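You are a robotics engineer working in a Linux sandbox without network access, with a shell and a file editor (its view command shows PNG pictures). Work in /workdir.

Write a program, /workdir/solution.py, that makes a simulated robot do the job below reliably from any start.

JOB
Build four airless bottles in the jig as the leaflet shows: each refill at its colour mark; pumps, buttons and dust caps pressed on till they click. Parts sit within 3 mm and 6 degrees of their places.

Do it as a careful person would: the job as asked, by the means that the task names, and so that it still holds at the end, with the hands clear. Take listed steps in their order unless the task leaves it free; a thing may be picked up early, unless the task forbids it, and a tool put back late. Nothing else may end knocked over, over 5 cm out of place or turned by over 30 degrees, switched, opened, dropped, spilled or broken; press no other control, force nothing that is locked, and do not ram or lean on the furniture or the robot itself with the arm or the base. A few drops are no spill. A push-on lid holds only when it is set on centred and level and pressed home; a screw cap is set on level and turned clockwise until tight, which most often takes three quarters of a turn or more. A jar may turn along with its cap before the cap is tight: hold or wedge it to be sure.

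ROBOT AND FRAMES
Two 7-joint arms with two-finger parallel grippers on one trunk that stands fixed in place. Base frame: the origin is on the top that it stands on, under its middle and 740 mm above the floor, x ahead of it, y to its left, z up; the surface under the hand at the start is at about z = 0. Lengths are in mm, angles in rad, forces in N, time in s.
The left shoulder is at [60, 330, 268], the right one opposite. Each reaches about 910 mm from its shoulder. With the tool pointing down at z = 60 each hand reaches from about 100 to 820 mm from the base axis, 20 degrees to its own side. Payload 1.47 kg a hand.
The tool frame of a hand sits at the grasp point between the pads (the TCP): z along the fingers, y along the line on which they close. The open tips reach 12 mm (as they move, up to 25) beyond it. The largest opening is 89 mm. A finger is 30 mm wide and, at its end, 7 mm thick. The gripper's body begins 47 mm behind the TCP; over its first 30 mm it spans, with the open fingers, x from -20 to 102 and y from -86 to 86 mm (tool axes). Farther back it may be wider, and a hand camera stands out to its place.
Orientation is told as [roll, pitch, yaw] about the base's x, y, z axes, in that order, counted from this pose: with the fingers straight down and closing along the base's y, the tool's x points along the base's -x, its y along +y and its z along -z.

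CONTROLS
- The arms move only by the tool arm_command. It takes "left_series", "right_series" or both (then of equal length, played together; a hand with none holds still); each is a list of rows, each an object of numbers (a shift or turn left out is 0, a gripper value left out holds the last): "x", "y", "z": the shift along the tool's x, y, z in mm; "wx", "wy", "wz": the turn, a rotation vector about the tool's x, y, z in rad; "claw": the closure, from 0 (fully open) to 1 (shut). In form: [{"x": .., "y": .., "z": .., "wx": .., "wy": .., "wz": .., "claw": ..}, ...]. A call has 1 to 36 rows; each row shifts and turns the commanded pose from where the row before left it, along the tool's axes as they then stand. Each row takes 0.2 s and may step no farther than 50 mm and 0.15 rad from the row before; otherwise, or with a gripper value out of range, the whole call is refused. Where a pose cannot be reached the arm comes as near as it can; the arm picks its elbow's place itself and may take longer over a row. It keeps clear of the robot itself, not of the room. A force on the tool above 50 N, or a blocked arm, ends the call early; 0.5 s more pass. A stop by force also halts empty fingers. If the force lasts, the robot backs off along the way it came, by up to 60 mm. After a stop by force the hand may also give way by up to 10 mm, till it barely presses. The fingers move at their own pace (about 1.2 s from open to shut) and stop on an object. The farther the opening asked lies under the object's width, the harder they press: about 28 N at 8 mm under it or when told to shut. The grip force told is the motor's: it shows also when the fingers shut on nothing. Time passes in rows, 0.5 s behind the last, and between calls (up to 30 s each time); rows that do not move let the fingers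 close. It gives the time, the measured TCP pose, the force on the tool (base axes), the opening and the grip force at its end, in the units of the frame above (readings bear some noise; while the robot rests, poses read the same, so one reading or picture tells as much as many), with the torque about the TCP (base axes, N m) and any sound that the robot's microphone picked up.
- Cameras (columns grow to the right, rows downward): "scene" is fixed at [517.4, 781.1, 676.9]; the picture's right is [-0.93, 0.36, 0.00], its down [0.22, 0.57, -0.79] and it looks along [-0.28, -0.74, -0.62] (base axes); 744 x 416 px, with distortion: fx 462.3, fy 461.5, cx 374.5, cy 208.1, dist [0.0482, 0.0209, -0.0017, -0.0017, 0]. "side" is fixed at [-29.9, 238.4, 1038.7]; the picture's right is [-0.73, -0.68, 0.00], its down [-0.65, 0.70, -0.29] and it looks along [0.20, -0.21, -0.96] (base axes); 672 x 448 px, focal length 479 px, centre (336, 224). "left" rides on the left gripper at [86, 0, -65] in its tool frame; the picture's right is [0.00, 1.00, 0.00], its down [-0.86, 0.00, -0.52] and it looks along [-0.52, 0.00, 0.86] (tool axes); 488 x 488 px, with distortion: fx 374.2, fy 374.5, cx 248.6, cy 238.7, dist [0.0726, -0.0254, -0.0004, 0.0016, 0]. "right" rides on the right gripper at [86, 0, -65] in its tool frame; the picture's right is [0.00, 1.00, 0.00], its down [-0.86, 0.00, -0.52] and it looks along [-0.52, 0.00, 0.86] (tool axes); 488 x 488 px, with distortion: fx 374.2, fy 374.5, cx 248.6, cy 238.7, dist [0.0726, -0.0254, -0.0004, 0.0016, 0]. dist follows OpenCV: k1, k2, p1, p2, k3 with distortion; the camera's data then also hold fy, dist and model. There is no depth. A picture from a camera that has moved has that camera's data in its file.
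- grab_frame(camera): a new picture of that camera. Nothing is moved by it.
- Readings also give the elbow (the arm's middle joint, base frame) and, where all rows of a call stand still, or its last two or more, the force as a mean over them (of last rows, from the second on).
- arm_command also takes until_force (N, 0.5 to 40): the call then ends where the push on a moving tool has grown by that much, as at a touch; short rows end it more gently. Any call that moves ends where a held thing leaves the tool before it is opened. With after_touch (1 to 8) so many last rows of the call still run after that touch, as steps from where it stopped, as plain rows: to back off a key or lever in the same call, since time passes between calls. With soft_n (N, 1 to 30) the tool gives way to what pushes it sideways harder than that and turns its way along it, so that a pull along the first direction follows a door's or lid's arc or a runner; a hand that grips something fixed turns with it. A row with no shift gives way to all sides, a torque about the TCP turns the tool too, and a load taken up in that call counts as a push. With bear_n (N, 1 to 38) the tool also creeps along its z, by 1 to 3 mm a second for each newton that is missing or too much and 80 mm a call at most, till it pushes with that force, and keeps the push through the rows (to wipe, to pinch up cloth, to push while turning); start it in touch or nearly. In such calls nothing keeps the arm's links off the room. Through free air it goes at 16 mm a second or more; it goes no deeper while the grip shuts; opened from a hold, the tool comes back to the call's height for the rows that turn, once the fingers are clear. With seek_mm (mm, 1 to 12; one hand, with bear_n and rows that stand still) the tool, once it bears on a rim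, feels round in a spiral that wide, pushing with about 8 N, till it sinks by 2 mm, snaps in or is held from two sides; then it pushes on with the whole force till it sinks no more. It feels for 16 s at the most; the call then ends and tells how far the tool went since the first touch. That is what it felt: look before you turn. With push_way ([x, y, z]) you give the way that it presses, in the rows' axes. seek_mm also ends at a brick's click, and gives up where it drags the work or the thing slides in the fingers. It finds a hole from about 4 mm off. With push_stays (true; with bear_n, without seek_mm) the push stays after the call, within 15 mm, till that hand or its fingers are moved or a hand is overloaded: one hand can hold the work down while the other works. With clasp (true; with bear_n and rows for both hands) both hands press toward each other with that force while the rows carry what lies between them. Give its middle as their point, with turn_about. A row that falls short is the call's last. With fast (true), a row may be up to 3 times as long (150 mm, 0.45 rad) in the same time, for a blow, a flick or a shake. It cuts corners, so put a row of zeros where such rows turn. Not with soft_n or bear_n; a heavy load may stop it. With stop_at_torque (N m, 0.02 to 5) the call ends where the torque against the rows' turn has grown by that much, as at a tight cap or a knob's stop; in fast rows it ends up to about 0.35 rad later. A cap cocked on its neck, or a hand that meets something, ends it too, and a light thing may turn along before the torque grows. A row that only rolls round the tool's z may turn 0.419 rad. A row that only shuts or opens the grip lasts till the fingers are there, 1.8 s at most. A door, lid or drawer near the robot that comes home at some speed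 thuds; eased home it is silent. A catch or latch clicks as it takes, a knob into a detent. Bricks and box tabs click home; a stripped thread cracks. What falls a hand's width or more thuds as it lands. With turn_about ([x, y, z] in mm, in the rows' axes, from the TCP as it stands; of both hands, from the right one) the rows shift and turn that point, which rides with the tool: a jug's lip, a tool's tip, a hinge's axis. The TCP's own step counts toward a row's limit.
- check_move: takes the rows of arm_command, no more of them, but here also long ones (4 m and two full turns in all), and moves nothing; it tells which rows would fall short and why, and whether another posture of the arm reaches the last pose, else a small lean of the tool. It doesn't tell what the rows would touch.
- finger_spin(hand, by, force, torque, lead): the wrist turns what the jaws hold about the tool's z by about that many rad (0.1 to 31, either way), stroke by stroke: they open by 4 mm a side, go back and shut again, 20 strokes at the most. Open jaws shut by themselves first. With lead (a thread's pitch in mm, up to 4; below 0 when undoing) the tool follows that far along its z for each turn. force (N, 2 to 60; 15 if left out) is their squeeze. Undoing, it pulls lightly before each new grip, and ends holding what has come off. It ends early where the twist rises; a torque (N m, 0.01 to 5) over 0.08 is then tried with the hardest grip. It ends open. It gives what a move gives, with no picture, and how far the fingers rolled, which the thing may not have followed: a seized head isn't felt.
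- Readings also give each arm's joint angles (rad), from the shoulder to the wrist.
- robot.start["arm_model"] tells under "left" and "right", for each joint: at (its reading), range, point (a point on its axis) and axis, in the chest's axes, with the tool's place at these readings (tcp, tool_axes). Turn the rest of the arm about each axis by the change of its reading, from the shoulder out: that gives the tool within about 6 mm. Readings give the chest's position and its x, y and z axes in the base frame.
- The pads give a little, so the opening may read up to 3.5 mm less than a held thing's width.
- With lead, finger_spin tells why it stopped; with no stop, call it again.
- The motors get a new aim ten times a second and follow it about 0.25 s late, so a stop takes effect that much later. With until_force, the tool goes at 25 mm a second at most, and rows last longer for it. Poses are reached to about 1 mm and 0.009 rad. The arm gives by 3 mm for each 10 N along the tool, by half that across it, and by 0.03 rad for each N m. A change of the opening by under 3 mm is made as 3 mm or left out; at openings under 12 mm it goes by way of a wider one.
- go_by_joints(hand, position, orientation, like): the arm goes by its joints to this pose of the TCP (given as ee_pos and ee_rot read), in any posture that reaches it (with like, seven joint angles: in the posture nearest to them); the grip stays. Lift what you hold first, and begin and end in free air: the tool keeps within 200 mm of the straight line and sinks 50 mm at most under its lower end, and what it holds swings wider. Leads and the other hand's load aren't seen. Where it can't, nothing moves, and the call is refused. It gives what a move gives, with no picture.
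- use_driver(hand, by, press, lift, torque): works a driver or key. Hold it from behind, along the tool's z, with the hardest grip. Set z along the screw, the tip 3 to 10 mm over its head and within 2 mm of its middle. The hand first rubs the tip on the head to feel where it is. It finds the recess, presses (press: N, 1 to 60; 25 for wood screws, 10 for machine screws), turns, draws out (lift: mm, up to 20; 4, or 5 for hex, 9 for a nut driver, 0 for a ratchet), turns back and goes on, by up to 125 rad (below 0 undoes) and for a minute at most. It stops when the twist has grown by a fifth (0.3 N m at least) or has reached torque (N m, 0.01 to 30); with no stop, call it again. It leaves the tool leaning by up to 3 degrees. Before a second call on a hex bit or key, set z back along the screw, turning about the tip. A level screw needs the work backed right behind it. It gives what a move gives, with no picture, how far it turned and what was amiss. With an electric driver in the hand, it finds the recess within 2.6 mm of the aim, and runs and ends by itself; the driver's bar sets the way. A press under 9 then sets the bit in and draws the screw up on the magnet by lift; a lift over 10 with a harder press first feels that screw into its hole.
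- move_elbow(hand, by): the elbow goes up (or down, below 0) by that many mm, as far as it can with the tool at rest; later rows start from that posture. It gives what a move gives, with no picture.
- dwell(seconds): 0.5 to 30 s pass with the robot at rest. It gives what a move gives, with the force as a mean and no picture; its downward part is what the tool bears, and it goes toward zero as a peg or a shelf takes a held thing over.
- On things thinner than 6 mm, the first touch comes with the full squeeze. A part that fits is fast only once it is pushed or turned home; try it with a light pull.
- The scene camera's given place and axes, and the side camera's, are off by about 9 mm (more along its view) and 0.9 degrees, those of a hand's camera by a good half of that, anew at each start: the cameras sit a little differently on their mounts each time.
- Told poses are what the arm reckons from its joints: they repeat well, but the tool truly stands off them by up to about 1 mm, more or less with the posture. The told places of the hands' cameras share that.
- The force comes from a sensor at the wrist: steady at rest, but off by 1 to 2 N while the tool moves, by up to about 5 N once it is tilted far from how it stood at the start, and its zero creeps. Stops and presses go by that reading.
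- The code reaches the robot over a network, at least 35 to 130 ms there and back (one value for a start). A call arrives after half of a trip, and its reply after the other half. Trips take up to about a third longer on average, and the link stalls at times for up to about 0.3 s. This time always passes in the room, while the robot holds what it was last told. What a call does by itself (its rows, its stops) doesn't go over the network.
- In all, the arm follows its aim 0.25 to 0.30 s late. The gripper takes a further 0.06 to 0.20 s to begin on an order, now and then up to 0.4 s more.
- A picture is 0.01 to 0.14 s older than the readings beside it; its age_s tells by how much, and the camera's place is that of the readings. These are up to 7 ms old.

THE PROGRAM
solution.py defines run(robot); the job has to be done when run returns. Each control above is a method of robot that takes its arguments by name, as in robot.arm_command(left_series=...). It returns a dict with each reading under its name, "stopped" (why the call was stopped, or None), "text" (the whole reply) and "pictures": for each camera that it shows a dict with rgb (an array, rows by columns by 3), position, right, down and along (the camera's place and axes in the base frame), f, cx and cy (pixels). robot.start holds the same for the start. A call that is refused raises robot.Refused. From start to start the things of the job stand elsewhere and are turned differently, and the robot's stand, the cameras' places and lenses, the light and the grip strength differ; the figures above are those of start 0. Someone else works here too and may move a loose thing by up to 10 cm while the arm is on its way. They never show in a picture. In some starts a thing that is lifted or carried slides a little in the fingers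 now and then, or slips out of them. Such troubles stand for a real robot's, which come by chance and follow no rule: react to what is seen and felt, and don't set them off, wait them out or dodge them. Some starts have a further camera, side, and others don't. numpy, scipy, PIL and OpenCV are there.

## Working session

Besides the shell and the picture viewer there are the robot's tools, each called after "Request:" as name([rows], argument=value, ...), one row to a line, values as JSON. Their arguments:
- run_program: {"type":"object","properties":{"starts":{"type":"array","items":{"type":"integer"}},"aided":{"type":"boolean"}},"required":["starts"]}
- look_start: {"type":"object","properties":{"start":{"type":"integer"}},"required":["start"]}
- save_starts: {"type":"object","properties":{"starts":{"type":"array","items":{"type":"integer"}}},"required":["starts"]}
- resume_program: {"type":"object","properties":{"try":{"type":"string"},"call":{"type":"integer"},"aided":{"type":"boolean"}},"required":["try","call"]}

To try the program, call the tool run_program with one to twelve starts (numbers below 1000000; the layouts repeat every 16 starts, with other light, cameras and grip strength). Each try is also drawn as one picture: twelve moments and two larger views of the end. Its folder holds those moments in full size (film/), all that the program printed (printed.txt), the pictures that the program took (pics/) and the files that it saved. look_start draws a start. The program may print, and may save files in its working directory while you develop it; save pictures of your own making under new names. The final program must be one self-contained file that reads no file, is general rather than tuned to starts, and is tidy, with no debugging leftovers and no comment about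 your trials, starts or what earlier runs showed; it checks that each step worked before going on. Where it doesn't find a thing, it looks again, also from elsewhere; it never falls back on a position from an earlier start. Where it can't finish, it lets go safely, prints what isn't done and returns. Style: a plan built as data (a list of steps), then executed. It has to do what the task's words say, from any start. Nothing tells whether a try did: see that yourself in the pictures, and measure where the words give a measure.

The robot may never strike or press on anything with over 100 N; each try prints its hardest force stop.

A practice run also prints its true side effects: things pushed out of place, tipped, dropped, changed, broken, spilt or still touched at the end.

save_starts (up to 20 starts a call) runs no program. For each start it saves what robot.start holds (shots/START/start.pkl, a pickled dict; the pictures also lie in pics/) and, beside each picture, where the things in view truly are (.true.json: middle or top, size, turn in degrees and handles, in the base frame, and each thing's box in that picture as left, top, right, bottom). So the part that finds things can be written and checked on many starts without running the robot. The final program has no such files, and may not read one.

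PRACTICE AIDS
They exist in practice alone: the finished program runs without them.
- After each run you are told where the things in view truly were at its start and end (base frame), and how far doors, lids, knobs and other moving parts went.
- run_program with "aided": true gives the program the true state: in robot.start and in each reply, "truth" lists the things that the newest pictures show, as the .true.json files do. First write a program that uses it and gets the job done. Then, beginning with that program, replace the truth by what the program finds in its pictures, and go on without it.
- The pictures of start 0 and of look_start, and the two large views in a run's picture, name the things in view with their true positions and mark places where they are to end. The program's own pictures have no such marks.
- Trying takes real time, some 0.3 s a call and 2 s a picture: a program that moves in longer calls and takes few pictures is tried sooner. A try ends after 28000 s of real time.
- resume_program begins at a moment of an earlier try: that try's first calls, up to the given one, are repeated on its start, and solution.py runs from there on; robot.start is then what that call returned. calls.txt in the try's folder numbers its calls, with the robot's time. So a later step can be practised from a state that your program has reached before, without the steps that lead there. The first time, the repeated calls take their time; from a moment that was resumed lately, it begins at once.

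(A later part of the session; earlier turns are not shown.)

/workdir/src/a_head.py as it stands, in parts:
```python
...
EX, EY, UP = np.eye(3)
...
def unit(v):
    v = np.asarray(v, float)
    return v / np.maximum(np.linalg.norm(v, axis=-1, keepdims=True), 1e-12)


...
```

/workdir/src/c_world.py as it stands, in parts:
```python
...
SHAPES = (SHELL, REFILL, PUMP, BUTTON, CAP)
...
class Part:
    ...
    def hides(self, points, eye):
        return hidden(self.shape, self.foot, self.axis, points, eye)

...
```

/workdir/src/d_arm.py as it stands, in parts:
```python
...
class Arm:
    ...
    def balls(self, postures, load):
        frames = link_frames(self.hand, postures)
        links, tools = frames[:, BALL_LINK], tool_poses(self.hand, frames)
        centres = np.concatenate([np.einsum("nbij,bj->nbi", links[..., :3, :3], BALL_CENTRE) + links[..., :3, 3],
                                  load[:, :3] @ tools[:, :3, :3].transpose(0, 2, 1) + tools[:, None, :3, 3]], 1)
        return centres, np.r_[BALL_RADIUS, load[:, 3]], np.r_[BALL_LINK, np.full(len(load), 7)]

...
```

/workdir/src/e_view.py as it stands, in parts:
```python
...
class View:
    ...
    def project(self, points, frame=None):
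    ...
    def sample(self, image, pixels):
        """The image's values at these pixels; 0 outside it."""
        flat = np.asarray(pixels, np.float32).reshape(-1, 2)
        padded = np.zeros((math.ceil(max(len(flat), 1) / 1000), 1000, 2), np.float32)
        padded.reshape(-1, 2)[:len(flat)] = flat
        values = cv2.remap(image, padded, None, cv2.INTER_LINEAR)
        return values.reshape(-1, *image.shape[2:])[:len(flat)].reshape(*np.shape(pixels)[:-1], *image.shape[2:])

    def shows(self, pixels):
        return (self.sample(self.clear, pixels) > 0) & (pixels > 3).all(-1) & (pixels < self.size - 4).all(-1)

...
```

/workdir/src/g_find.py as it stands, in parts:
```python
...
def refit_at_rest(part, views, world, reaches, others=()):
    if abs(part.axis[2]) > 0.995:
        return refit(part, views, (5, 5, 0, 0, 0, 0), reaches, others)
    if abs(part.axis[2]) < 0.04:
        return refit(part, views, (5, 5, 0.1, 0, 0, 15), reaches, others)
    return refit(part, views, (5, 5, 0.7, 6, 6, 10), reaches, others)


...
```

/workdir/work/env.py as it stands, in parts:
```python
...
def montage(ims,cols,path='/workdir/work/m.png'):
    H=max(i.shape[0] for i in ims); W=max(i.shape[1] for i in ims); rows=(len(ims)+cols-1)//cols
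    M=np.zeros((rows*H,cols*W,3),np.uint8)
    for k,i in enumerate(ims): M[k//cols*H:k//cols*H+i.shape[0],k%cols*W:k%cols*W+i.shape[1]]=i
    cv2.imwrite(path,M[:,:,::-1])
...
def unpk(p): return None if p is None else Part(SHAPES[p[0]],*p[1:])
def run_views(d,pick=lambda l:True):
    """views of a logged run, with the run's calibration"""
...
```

View /workdir/work/m.png

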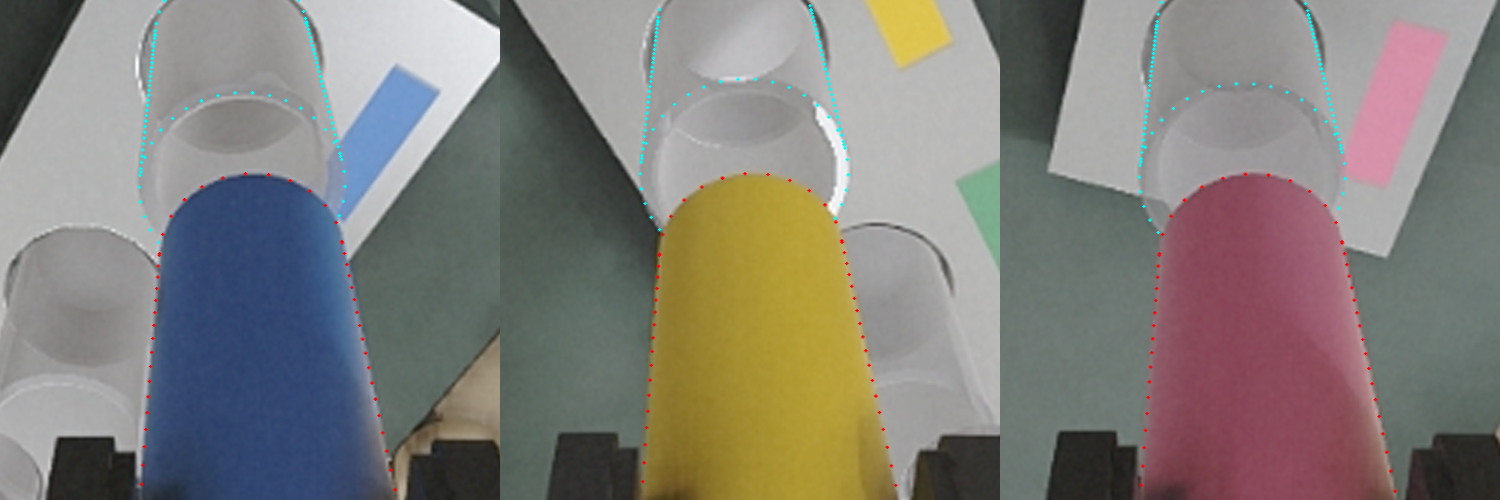

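```bash
cd /workdir && cat > work/t_rims.py <<'EOF'
exec(open('/workdir/work/env.py').read())
acc={s:0 for s in SHAPES}; cnt={s:0 for s in SHAPES}
def grid(s):
    return np.meshgrid(np.arange(0.1,20,.2),np.arange(s.height+5,-5,-.2) if s.height<50 else np.r_[np.arange(s.height+4,s.height-20,-.2),np.arange(12,-5,-.2)])
for d in sys.argv[1:]:
    W,rig,V=run_views(d); parts=[unpk(p) for p in next(v for v in V if 'pick' in v.log['stack']).log['loose']]
    for p in parts:
        if not p.upright: continue
        vs=[v for v in V if v.log['held'] is None and np.linalg.norm(v.eye-p.centre)<300 and v.shows(v.project(p.balls()[:,:3])).all() and (not v.log['loose'] or min(np.linalg.norm(q[1]-p.foot) for q in v.log['loose'])<5)]
        if len(vs)<3: continue
        p=refit_at_rest(p,vs,W,(2,1.2,.8),parts); s=p.shape
        if p.score<.45: continue
        R,H=grid(s); n=0
        for v in vs:
            if np.linalg.norm(v.eye-p.centre)>260: continue
            g=np.hypot(*[np.linalg.norm(cv2.Sobel(v.shades,cv2.CV_32F,*o),axis=-1) for o in((1,0),(0,1))])/8/v.level; g=(g/(cv2.dilate(g,np.ones((7,7)))+.02))**2
            for a in np.linspace(0,6.283,24,endpoint=False):
                P=p.foot+R[...,None]*[np.cos(a),np.sin(a),0]+H[...,None]*UP; px=v.project(P)
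                ok=v.shows(px)&~p.hides(P+1.2*unit(v.eye-P),v.eye)
                acc[s]=acc[s]+ok*v.sample(g,px); cnt[s]=cnt[s]+ok
ims=[]
for s in SHAPES:
    R,H=grid(s); m=acc[s]/(cnt[s]+.15*cnt[s].max())
    pk=(m==ndimage.maximum_filter(m,9))&(m>.55*m.max()); print(s.name,cnt[s].max()//24,[(round(r,1),round(h,1),round(x,2)) for r,h,x in zip(R[pk].tolist(),H[pk].tolist(),m[pk].tolist())])
    ims.append(cv2.resize(cv2.applyColorMap((255*m/m.max()).astype(np.uint8),cv2.COLORMAP_TURBO)[...,::-1],None,fx=2.5,fy=2.5))
montage(ims,5)
EOF
python3 work/t_rims.py 016 020_start2 020_start5 020_start9
```

```text
shell 93 [(16.7, 72.4, 0.23), (16.7, -0.6, 0.38)]
refill 45 [(8.1, 77.0, 0.35), (8.3, 68.8, 0.42), (13.3, 67.2, 0.4), (13.1, 0.6, 0.46)]
pump 59 [(0.1, 38.2, 0.17), (2.7, 32.6, 0.23), (3.5, 25.0, 0.22), (13.3, 24.8, 0.29), (13.5, 16.8, 0.17), (16.3, 16.8, 0.3), (16.3, 3.2, 0.2), (19.1, -2.2, 0.18), (14.9, -3.4, 0.17)]
button 30 [(11.3, 15.8, 0.42), (11.5, -1.2, 0.36)]
dust cap 10 [(16.3, 31.8, 0.35), (16.5, -1.6, 0.45)]
```

View /workdir/work/m.png

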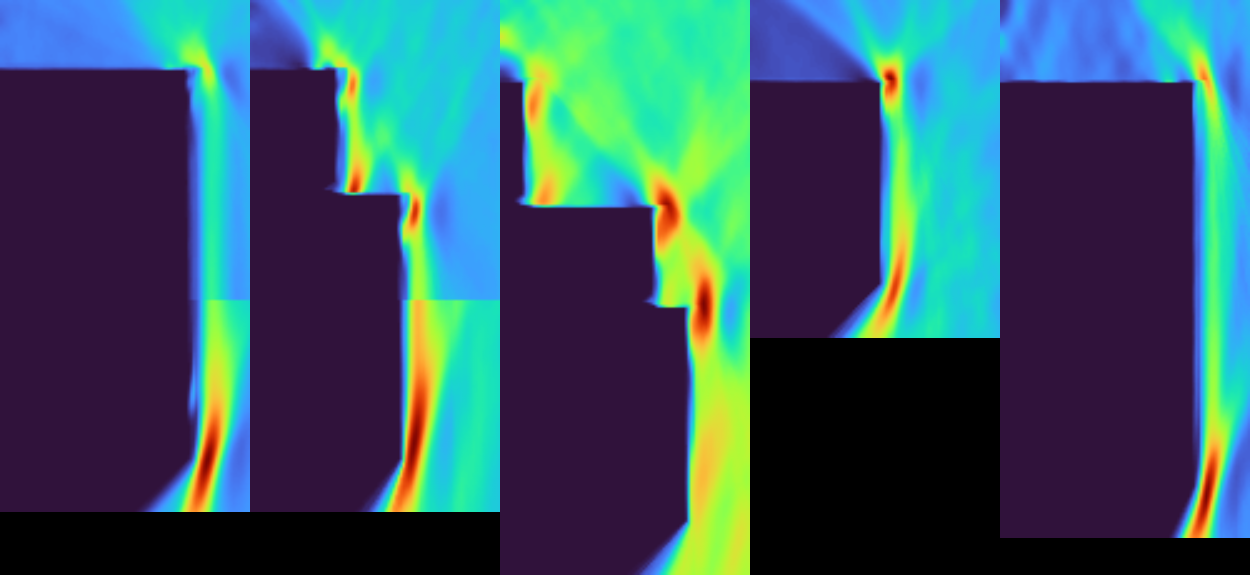

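```bash
cd /workdir && wc -l src/* && cat mk.sh && ls work runs
```

```text
   89 src/a_head.py
  144 src/b_kin.py
  165 src/c_world.py
  253 src/d_arm.py
  194 src/e_view.py
  106 src/f_room.py
  243 src/g_find.py
   80 src/h_look.py
  106 src/i_grip.py
  168 src/j_skill.py
   61 src/k_plan.py
 1609 total
cd /workdir; cat src/[a-x]_*.py > solution.py
[ "$1" = final ] || cat work/z_dev.py "$@" >> solution.py
python3 -m py_compile solution.py && rm -rf __pycache__
runs:
002_start0
003_start6
004_start6
005_start0
005_start1
006_start2
006_start3
006_start4
006_start5
006_start6
006_start7
006_start8
007_start10
007_start11
007_start12
007_start13
007_start14
007_start15
007_start9
008_start4
009_start4
010_start4
011_start4
012_start4
013_start1
014_start1
015_start1
016_start1
017_start1
018_start1
019_start1
020_start0
020_start2
020_start5
020_start9

work:
c1.py
cache0.pkl
cache1.pkl
cache10.pkl
cache11.pkl
cache12.pkl
cache13.pkl
cache15.pkl
cache2.pkl
cache3.pkl
cache4.pkl
cache5.pkl
cache6.pkl
cache7.pkl
cache8.pkl
cache9.pkl
cam.py
env.py
exp1.py
exp1b.py
g1.py
g2.py
g3.py
g4.py
j1.py
j2.py
k1.py
kin.py
kin0.py
lib0.py
m.png
m2.png
mont.py
o1.py
ov.py
par.sh
parts0.pkl
parts1.pkl
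parts10.pkl
parts11.pkl
parts12.pkl
parts13.pkl
parts15.pkl
parts2.pkl
parts3.pkl
parts4.pkl
parts5.pkl
parts6.pkl
parts7.pkl
parts8.pkl
parts9.pkl
scene0.png
scene1.png
scene2.png
scene3.png
sum.sh
survey.py
t_cal.py
t_edge.py
t_find.py
t_hold.py
t_kin.py
t_kinerr.py
t_range.py
t_rims.py
truthsum.py
v1.py
v2.py
v3.py
x1.py
z_dev.py
```

```bash
cd /workdir && cat src/a_head.py src/b_kin.py src/c_world.py
```

```text
"""Build four airless bottles in the jig, in the leaflet's order.

The hand cameras are calibrated on the jig and find the loose parts from above. The plan is a list
of steps, one for each part; a step finds the part again, stands it up if need be, carries it to its
bottle, seats it and checks the result. Lengths are in mm, angles in rad, forces in N, and poses
are 4 x 4 matrices in the base frame.
"""
import itertools
import math
from dataclasses import dataclass, field
from functools import cached_property

import cv2
import numpy as np
from scipy import ndimage, optimize
from scipy.spatial.transform import Rotation

HANDS = ("left", "right")
EX, EY, UP = np.eye(3)


class Trouble(Exception):
    """Something did not work out; the step may be tried again."""


class NoWay(Trouble):
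    """The arm could not get where it was to go; it rests in free air."""


# ------------------------------------------------------------------------------------ geometry

def unit(v):
    v = np.asarray(v, float)
    return v / np.maximum(np.linalg.norm(v, axis=-1, keepdims=True), 1e-12)


def turn(rotvec):
    return Rotation.from_rotvec(rotvec).as_matrix()


def rotvec(matrix):
    return Rotation.from_matrix(matrix).as_rotvec()


def pose(axes=np.eye(3), origin=(0, 0, 0)):
    out = np.eye(4)
    out[:3, :3], out[:3, 3] = axes, origin
    return out


def moved(frame, shift):
    return pose(frame[:3, :3], frame[:3, 3] + shift)


def place(frame, points):
    return np.asarray(points, float) @ frame[:3, :3].T + frame[:3, 3]


def inverse(frame):
    return pose(frame[:3, :3].T, -frame[:3, :3].T @ frame[:3, 3])


def between(a, b, share):
    """The pose that lies this share of the way from a to b."""
    return pose(a[:3, :3] @ turn(share * rotvec(a[:3, :3].T @ b[:3, :3])), a[:3, 3] + share * (b[:3, 3] - a[:3, 3]))


def angle(a, b):
    return math.acos(np.clip(unit(a) @ unit(b), -1, 1))


def swing(a, b):
    """The smallest rotation that takes direction a to direction b."""
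    axis = np.cross(a, b)
    return turn(angle(a, b) * unit(axis if np.linalg.norm(axis) > 1e-9 else across(a)[0]))


def across(axis):
    """Two unit vectors at right angles to the axis and to each other."""
    u = unit(np.cross(axis, EX if abs(axis[0]) < 0.8 else EY))
    return u, np.cross(axis, u)


FINGERS_DOWN = np.diag([-1.0, 1.0, -1.0])


def tool_axes(yaw, tilt=0.0):
    """Fingers down, turned by yaw, then tilted about the closing line (above 0 lifts the camera's side)."""
    return turn(yaw * UP) @ turn(tilt * EY) @ FINGERS_DOWN


# ---------------------------------------------------------------------------------- the arms' shape
# All of it is given for the right arm, stretched upward on its foot. The left arm is its mirror image.

FOOT = np.array([60.0, -330.0, 0.0])
JOINT_POINTS = np.array([[0, 0, 268], [0, 0, 268], [0, 0, 561], [52.5, 0, 561], [-25, 0, 903.5], [-25, 0, 903.5], [-101, 0, 1000.5]])
TOOL_AT_ZERO = pose(np.diag([-1.0, -1.0, 1.0]), [-101, 0, 1150.4])
JOINT_LOW = np.array([-3.054, -2.024, -3.054, -0.052, -3.054, -1.658, -3.054])
JOINT_HIGH = np.array([3.054, 2.059, 3.054, 3.159, 3.054, 3.106, 3.054])
JOINT_MARGIN = np.array([0.1, 0.1, 0.1, 0.04, 0.1, 0.1, 0.12])
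MIRROR = {"right": np.eye(4), "left": np.diag([1.0, -1.0, 1.0, 1.0])}
CAMERA_MOUNT = pose(np.array([[0, 1, 0], [-0.8562, 0, -0.5166], [-0.5166, 0, 0.8562]]).T, [86.3, 0, -64.2])

# Capsules round the links: link, one end, other end, radius.
LINK_CAPSULES = [
    (0, (0, 0, 0), (0, 0, 150), 50), (1, (0, 0, 200), (0, 0, 268), 54),
    (2, (0, 68, 268), (0, 68, 365), 54), (2, (0, 0, 375), (0, 0, 375), 50),
    (3, (0, 0, 440), (5, 0, 500), 46), (3, (52, 32, 561), (52, -40, 561), 52),
    (4, (52, -78, 561), (-20, -68, 648), 50), (4, (-25, -10, 655), (-25, 0, 755), 46),
    (5, (-25, -25, 800), (-25, -52, 903), 42), (6, (-25, 22, 903), (-101, 0, 913), 46),
    (6, (-62, 0, 950), (-62, 0, 950), 38), (6, (-101, 0, 950), (-101, 0, 985), 44)]


def link_balls():
    balls = []
    for link, a, b, radius in LINK_CAPSULES:
        count = 1 + math.ceil(np.linalg.norm(np.subtract(b, a)) / 45)
        balls += [(link, *centre, radius) for centre in np.linspace(a, b, count)]
    balls = np.array(balls)
    return balls[:, 0].astype(int), balls[:, 1:4], balls[:, 4]


BALL_LINK, BALL_CENTRE, BALL_RADIUS = link_balls()


def tip_reach(opening):
    """How far the fingertips stand beyond the TCP at this opening."""
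    return float(np.interp(opening, [0, 15, 35, 50, 62, 75, 89], [24.2, 25, 24.7, 23.2, 21, 17.5, 12]))


def gripper_balls(opening):
    """Balls (x, y, z, radius) in the tool frame that cover the gripper and its camera."""
    tip, half = tip_reach(opening), opening / 2
    knuckle_y = np.interp(opening, [0, 35, 45, 89], [46, 61, 66, 78])
    knuckle_z = np.interp(opening, [0, 35, 45, 89], [-44, -47, -51, -68])
    side = [(x, half + 3.5, tip - back, 4) for x in (-11.5, -4, 4, 11.5) for back in (3.7, 10)]
    side += [(x, half + 6.8, tip - back, 7.5) for x in (-8, 0, 8) for back in (19, 32)]
    side += [(0, half + 11, tip - 44, 12), (0, (half + 11 + knuckle_y) / 2, (tip - 44 + knuckle_z) / 2, 12), (0, knuckle_y, knuckle_z, 13)]
    side += [(x, y, -58, 14) for x in (-11, 11) for y in (14, 42)]
    side += [(0, 29, -80, 31), (0, 22, -115, 37), (-47, 8, -93, 17), (-47, 8, -111, 17)]
    middle = [(96, 0, -84, 24), (66, 0, -106, 13), (48, 0, -118, 13)]
    return np.array(side + [(x, -y, z, r) for x, y, z, r in side] + middle, float)


def axis_turns(index, angles):
    """Rotation matrices about z (even joints) or y (odd joints)."""
    cos, sin = np.cos(angles), np.sin(angles)
    out = np.tile(np.eye(3), (len(angles), 1, 1))
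    i, j = (0, 1) if index % 2 == 0 else (2, 0)
    out[:, i, i], out[:, j, j], out[:, j, i], out[:, i, j] = cos, cos, sin, -sin
    return out


def link_frames(hand, postures):
    """For each posture, the motions of the foot and the seven links away from the stretched pose."""
    postures = np.atleast_2d(postures)
    frames = np.empty((len(postures), 8, 4, 4))
    frames[:, 0] = MIRROR[hand] @ pose(origin=FOOT)
    for i, point in enumerate(JOINT_POINTS):
        joint = np.tile(np.eye(4), (len(postures), 1, 1))
        joint[:, :3, :3] = axis_turns(i, postures[:, i])
        joint[:, :3, 3] = point - joint[:, :3, :3] @ point
        frames[:, i + 1] = frames[:, i] @ joint
    return frames


def tool_poses(hand, frames):
    return frames[:, 7] @ TOOL_AT_ZERO @ MIRROR[hand]


def tool_pose(hand, posture):
    return tool_poses(hand, link_frames(hand, posture))[0]


def tool_error(hand, joints, slack):
    """Where the tool truly stands in its told frame when the joints are off their readings by slack."""
    told, true = tool_poses(hand, link_frames(hand, [joints, joints + slack]))
    return inverse(told) @ true


def postures_for(hand, target):
    """Postures within the joint limits that reach the target, one set for each angle of the last joint."""
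    last = pose(origin=-FOOT) @ MIRROR[hand] @ target @ MIRROR[hand] @ inverse(TOOL_AT_ZERO)
    q7 = np.tile(np.arange(-2.92, 2.93, 0.04), 2)
    wrist_axes = last[:3, :3] @ axis_turns(6, -q7)
    reach = place(last, JOINT_POINTS[6]) - wrist_axes @ (JOINT_POINTS[6] - JOINT_POINTS[5]) - JOINT_POINTS[0]
    upper, fore = JOINT_POINTS[3] - JOINT_POINTS[0], JOINT_POINTS[5] - JOINT_POINTS[3]
    bend = ((reach ** 2).sum(1) - upper @ upper - fore @ fore) / (2 * np.linalg.norm(upper) * np.linalg.norm(fore))
    q4 = angle(upper, fore) + np.arccos(np.clip(bend, -1, 1))
    elbow = axis_turns(3, q4)
    line, line_now, hinge = unit(upper + elbow @ fore), unit(reach), wrist_axes[:, :, 1]
    along = (elbow[:, :, 2] * line).sum(1)
    aside = elbow[:, :, 2] - along[:, None] * line
    hinge_along = (hinge * line_now).sum(1)
    hinge_aside = hinge - hinge_along[:, None] * line_now
    cos = -along * hinge_along / np.maximum(np.linalg.norm(aside, axis=1) * np.linalg.norm(hinge_aside, axis=1), 1e-9)
    sin = np.sqrt(np.clip(1 - cos ** 2, 0, 1)) * np.repeat([1, -1], len(q7) // 2)
    aside_now = cos[:, None] * unit(hinge_aside) + sin[:, None] * np.cross(line_now, unit(hinge_aside))
    arm = np.stack([line_now, aside_now, np.cross(line_now, aside_now)], 2) @ np.stack([line, unit(aside), np.cross(line, unit(aside))], 1)
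    wrist = (arm @ elbow).transpose(0, 2, 1) @ wrist_axes
    found = np.column_stack([
        np.arctan2(arm[:, 1, 2], arm[:, 0, 2]), np.arccos(np.clip(arm[:, 2, 2], -1, 1)), np.arctan2(arm[:, 2, 1], -arm[:, 2, 0]),
        q4, np.arctan2(-wrist[:, 0, 1], wrist[:, 1, 1]), np.arctan2(-wrist[:, 2, 0], wrist[:, 2, 2]), q7])
    found = found[(bend < 0.985) & (bend > -1) & (abs(cos) <= 1)]
    flipped = found * [1, -1, 1, 1, 1, 1, 1] - np.pi * np.sign(found) * [1, 0, 1, 0, 0, 0, 0]
    found = np.vstack([found, flipped])
    return found[within_limits(found)]


def within_limits(postures, share=1.0):
    return ((postures > JOINT_LOW + share * JOINT_MARGIN) & (postures < JOINT_HIGH - share * JOINT_MARGIN)).all(-1)


def follow(hand, posture, target):
    """The postures passed when the tool goes straight to the target with least joint motion; None if it can't."""
    start = tool_pose(hand, posture)
    length = np.linalg.norm(target[:3, 3] - start[:3, 3]) + 200 * np.linalg.norm(rotvec(start[:3, :3].T @ target[:3, :3]))
    count, path = max(1, math.ceil(length / 12)), [np.array(posture, float)]
    handed = np.linalg.det(MIRROR[hand])
    for i in range(1, count + 1):
        aim, q = between(start, target, i / count), path[-1]
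        for _ in range(2):
            frames = link_frames(hand, q)
            now = tool_poses(hand, frames)[0]
            axes = handed * np.array([frames[0, j, :3, 2 - j % 2] for j in range(7)])
            points = np.array([place(frames[0, j], JOINT_POINTS[j]) for j in range(7)])
            jacobian = np.vstack([np.cross(axes, now[:3, 3] - points).T, 200 * axes.T])
            error = np.r_[aim[:3, 3] - now[:3, 3], 200 * rotvec(aim[:3, :3] @ now[:3, :3].T)]
            q = q + jacobian.T @ np.linalg.solve(jacobian @ jacobian.T + 4 * np.eye(6), error)
        if np.linalg.norm(error) > 4 or not within_limits(q, 0.3) or abs(q - path[-1]).max() > 0.3:
            return None
        path.append(q)


# ------------------------------------------------------------------------------ parts and workplace

@dataclass(frozen=True)
class Shape:
    """A round part. Heights count from its lower end as it stands in the bottle."""
    name: str
    bands: tuple        # radius, lower and upper height of each cylinder that it is made of
    seat: float         # how far its lower end lies above the jig's top in the finished bottle
    clear: bool = False

    @property
    def radius(self):
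        return self.bands[0][0]

    @property
    def height(self):
        return self.bands[-1][2]


SHELL = Shape("shell", ((16.2, 0, 74),), -20, clear=True)
REFILL = Shape("refill", ((13, 0, 70), (8, 70, 80)), -16)
PUMP = Shape("pump", ((16, 0, 18), (13.3, 18, 26), (3, 26, 36)), 54)
BUTTON = Shape("button", ((11.5, 0, 17),), 83)
CAP = Shape("dust cap", ((16.3, 0, 33),), 72, clear=True)
SHAPES = (SHELL, REFILL, PUMP, BUTTON, CAP)


@dataclass(eq=False)
class Part:
    shape: Shape
    foot: np.ndarray
    axis: np.ndarray
    colour: str = None
    score: float = 0.0

    def at(self, height):
        return self.foot + height * self.axis

    @property
    def upright(self):
        return self.axis[2] > 0.995

    @property
    def frame(self):
        """At its foot, with z along its axis and, unless it stands, y level."""
        side = EY if abs(self.axis[2]) > 0.995 else unit(np.cross(self.axis, UP))
        ahead = unit(np.cross(side, self.axis))
        return pose(np.column_stack([ahead, np.cross(self.axis, ahead), self.axis]), self.foot)

    @property
    def centre(self):
        return self.at(self.shape.height / 2)

    def carried(self, motion):
        return Part(self.shape, place(motion, self.foot), motion[:3, :3] @ self.axis, self.colour, self.score)

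    def gap(self, points):
        offset = points - self.foot
        along = offset @ self.axis
        aside = np.sqrt(np.maximum((offset ** 2).sum(-1) - along ** 2, 0))
        return np.min([corner_gap(aside - r, np.maximum(low - along, along - high)) for r, low, high in self.shape.bands], 0)

    def hides(self, points, eye):
        return hidden(self.shape, self.foot, self.axis, points, eye)

    def balls(self):
        radius, height = self.shape.radius, self.shape.height
        return np.array([[*self.at(h), radius] for h in np.linspace(radius / 2, height - radius / 2, 2 + int(height // 20))])


def dot(a, b):
    return (a * b).sum(-1, keepdims=True)


def hidden(shape, foot, axis, points, eye):
    """Which of the points lie behind such a part, seen from the eye."""
    offset, way = points - foot, eye - points
    height, climb = dot(offset, axis), dot(way, axis) + 1e-9
    offset, way = offset - height * axis, way - climb * axis
    closest, out = -dot(offset, way) / (dot(way, way) + 1e-9), False
    for radius, low, high in shape.bands:
        ends = (low + 0.3 - height) / climb, (high - 0.3 - height) / climb
        first, last = np.maximum(np.minimum(*ends), 0), np.minimum(np.maximum(*ends), 1)
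        passing = offset + np.minimum(np.maximum(closest, first), last) * way
        out = out | (last > first) & (dot(passing, passing) < (radius - 0.3) ** 2)
    return out[..., 0]


def corner_gap(*overhangs):
    """Distance from a box-like body, given how far a point lies beyond each of its faces."""
    return np.sqrt(sum(np.maximum(o, 0) ** 2 for o in overhangs)) + np.minimum(np.max(overhangs, 0), 0)


def box_gap(points, frame, low, high):
    local = place(inverse(frame), points)
    return corner_gap(*np.moveaxis(np.maximum(np.subtract(low, local), local - high), -1, 0))


MAT_SIZE, MAT_TOP = np.array([320.0, 880.0]), 10.0
WALL_BEYOND_MAT = np.array([218.0, 205.0])
JIG_LOW, JIG_HIGH = np.array([-45.0, -126.0, -26.0]), np.array([31.2, 126.0, 0.0])
JIG_TOP = 36.0
LEAFLET_SIZE, LEAFLET_LEAN = np.array([420.0, 305.0]), 0.52


@dataclass
class World:
    """What is known of the workplace. Till the mat is found, a small one keeps the arms well off the walls."""
    mat_low: tuple = (100, -300)
    mat_high: tuple = (420, 300)
    jig: np.ndarray = None          # frame on its top, amid the holes; y runs along the row
    leaflet: np.ndarray = None      # frame on the table, amid its lower edge; y runs along that edge
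    colours: list = None            # of the marks, in the order of the holes
    loose: list = field(default_factory=list)
    fitted: list = field(default_factory=list)

    def inside_mat(self, points):
        """How far the points lie within the mat's outline; below 0 outside it."""
        return np.minimum(points[..., :2] - self.mat_low, self.mat_high - points[..., :2]).min(-1)

    def floor(self, points):
        return MAT_TOP * (self.inside_mat(points) > 0)

    def wall_gap(self, points):
        sides = np.maximum([-self.mat_low[1], self.mat_high[1] + 100] + WALL_BEYOND_MAT[1], 190 - FOOT[1])
        return np.min([self.mat_high[0] + WALL_BEYOND_MAT[0] - points[..., 0], points[..., 1] + sides[0], sides[1] - points[..., 1]], 0)

    def boxes(self):
        """The jig and the leaflet with its stand, each as a frame and two opposite corners."""
        out = [] if self.jig is None else [(self.jig, JIG_LOW, JIG_HIGH)]
        if self.leaflet is not None:
            half, sheet = LEAFLET_SIZE[0] / 2, self.leaflet @ pose(turn(LEAFLET_LEAN * EY))
            out += [(sheet, (-1, -half, 0), (5, half, LEAFLET_SIZE[1])), (self.leaflet, (0, -half, 0), (205, half, 4)),
                    (self.leaflet, (95, 30 - half, 0), (205, half - 30, 165))]
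        return out

    def room_gap(self, points):
        """Distance to the table, the mat, the walls, the leaflet, the jig and the robot's trunk and feet."""
        x, y, z = np.moveaxis(points, -1, 0)
        gaps = [z, box_gap(points, np.eye(4), [*self.mat_low, -50], [*self.mat_high, MAT_TOP]), self.wall_gap(points),
                corner_gap(np.hypot(x, y) - 50, z - 130), np.hypot(x + 20 + 0.2 * z, y) - 45, box_gap(points, np.eye(4), (0, -28, 80), (78, 28, 125)),
                corner_gap(np.hypot(x - FOOT[0], abs(y) + FOOT[1]) - 64, z - 12)]
        if self.leaflet is None:
            gaps.append(corner_gap(0.85 * (self.mat_high[0] - x) + 0.52 * z - 20, z - 300))
        return np.min(gaps + [box_gap(points, *box) for box in self.boxes()], 0)

    def gap(self, points, ignore=()):
        out = self.room_gap(points)
        for part in self.loose + self.fitted:
            near = ((points - part.centre) ** 2).sum(-1) < 150 ** 2
            if part not in ignore and near.any():
                out[near] = np.minimum(out[near], part.gap(points[near]))
        return out

    def room_for(self, frames, balls, ignore=()):
        """The room left over round these balls when they ride on each of the frames."""
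        centres = balls[:, :3] @ np.swapaxes(frames[..., :3, :3], -1, -2) + frames[..., None, :3, 3]
        return (self.gap(centres, ignore) - ball_margin(balls[:, 3])).min(-1)


def ball_margin(radius):
    """The room that a ball of the robot needs round its middle."""
    return radius + np.clip(0.3 * radius, 1, 12)
```

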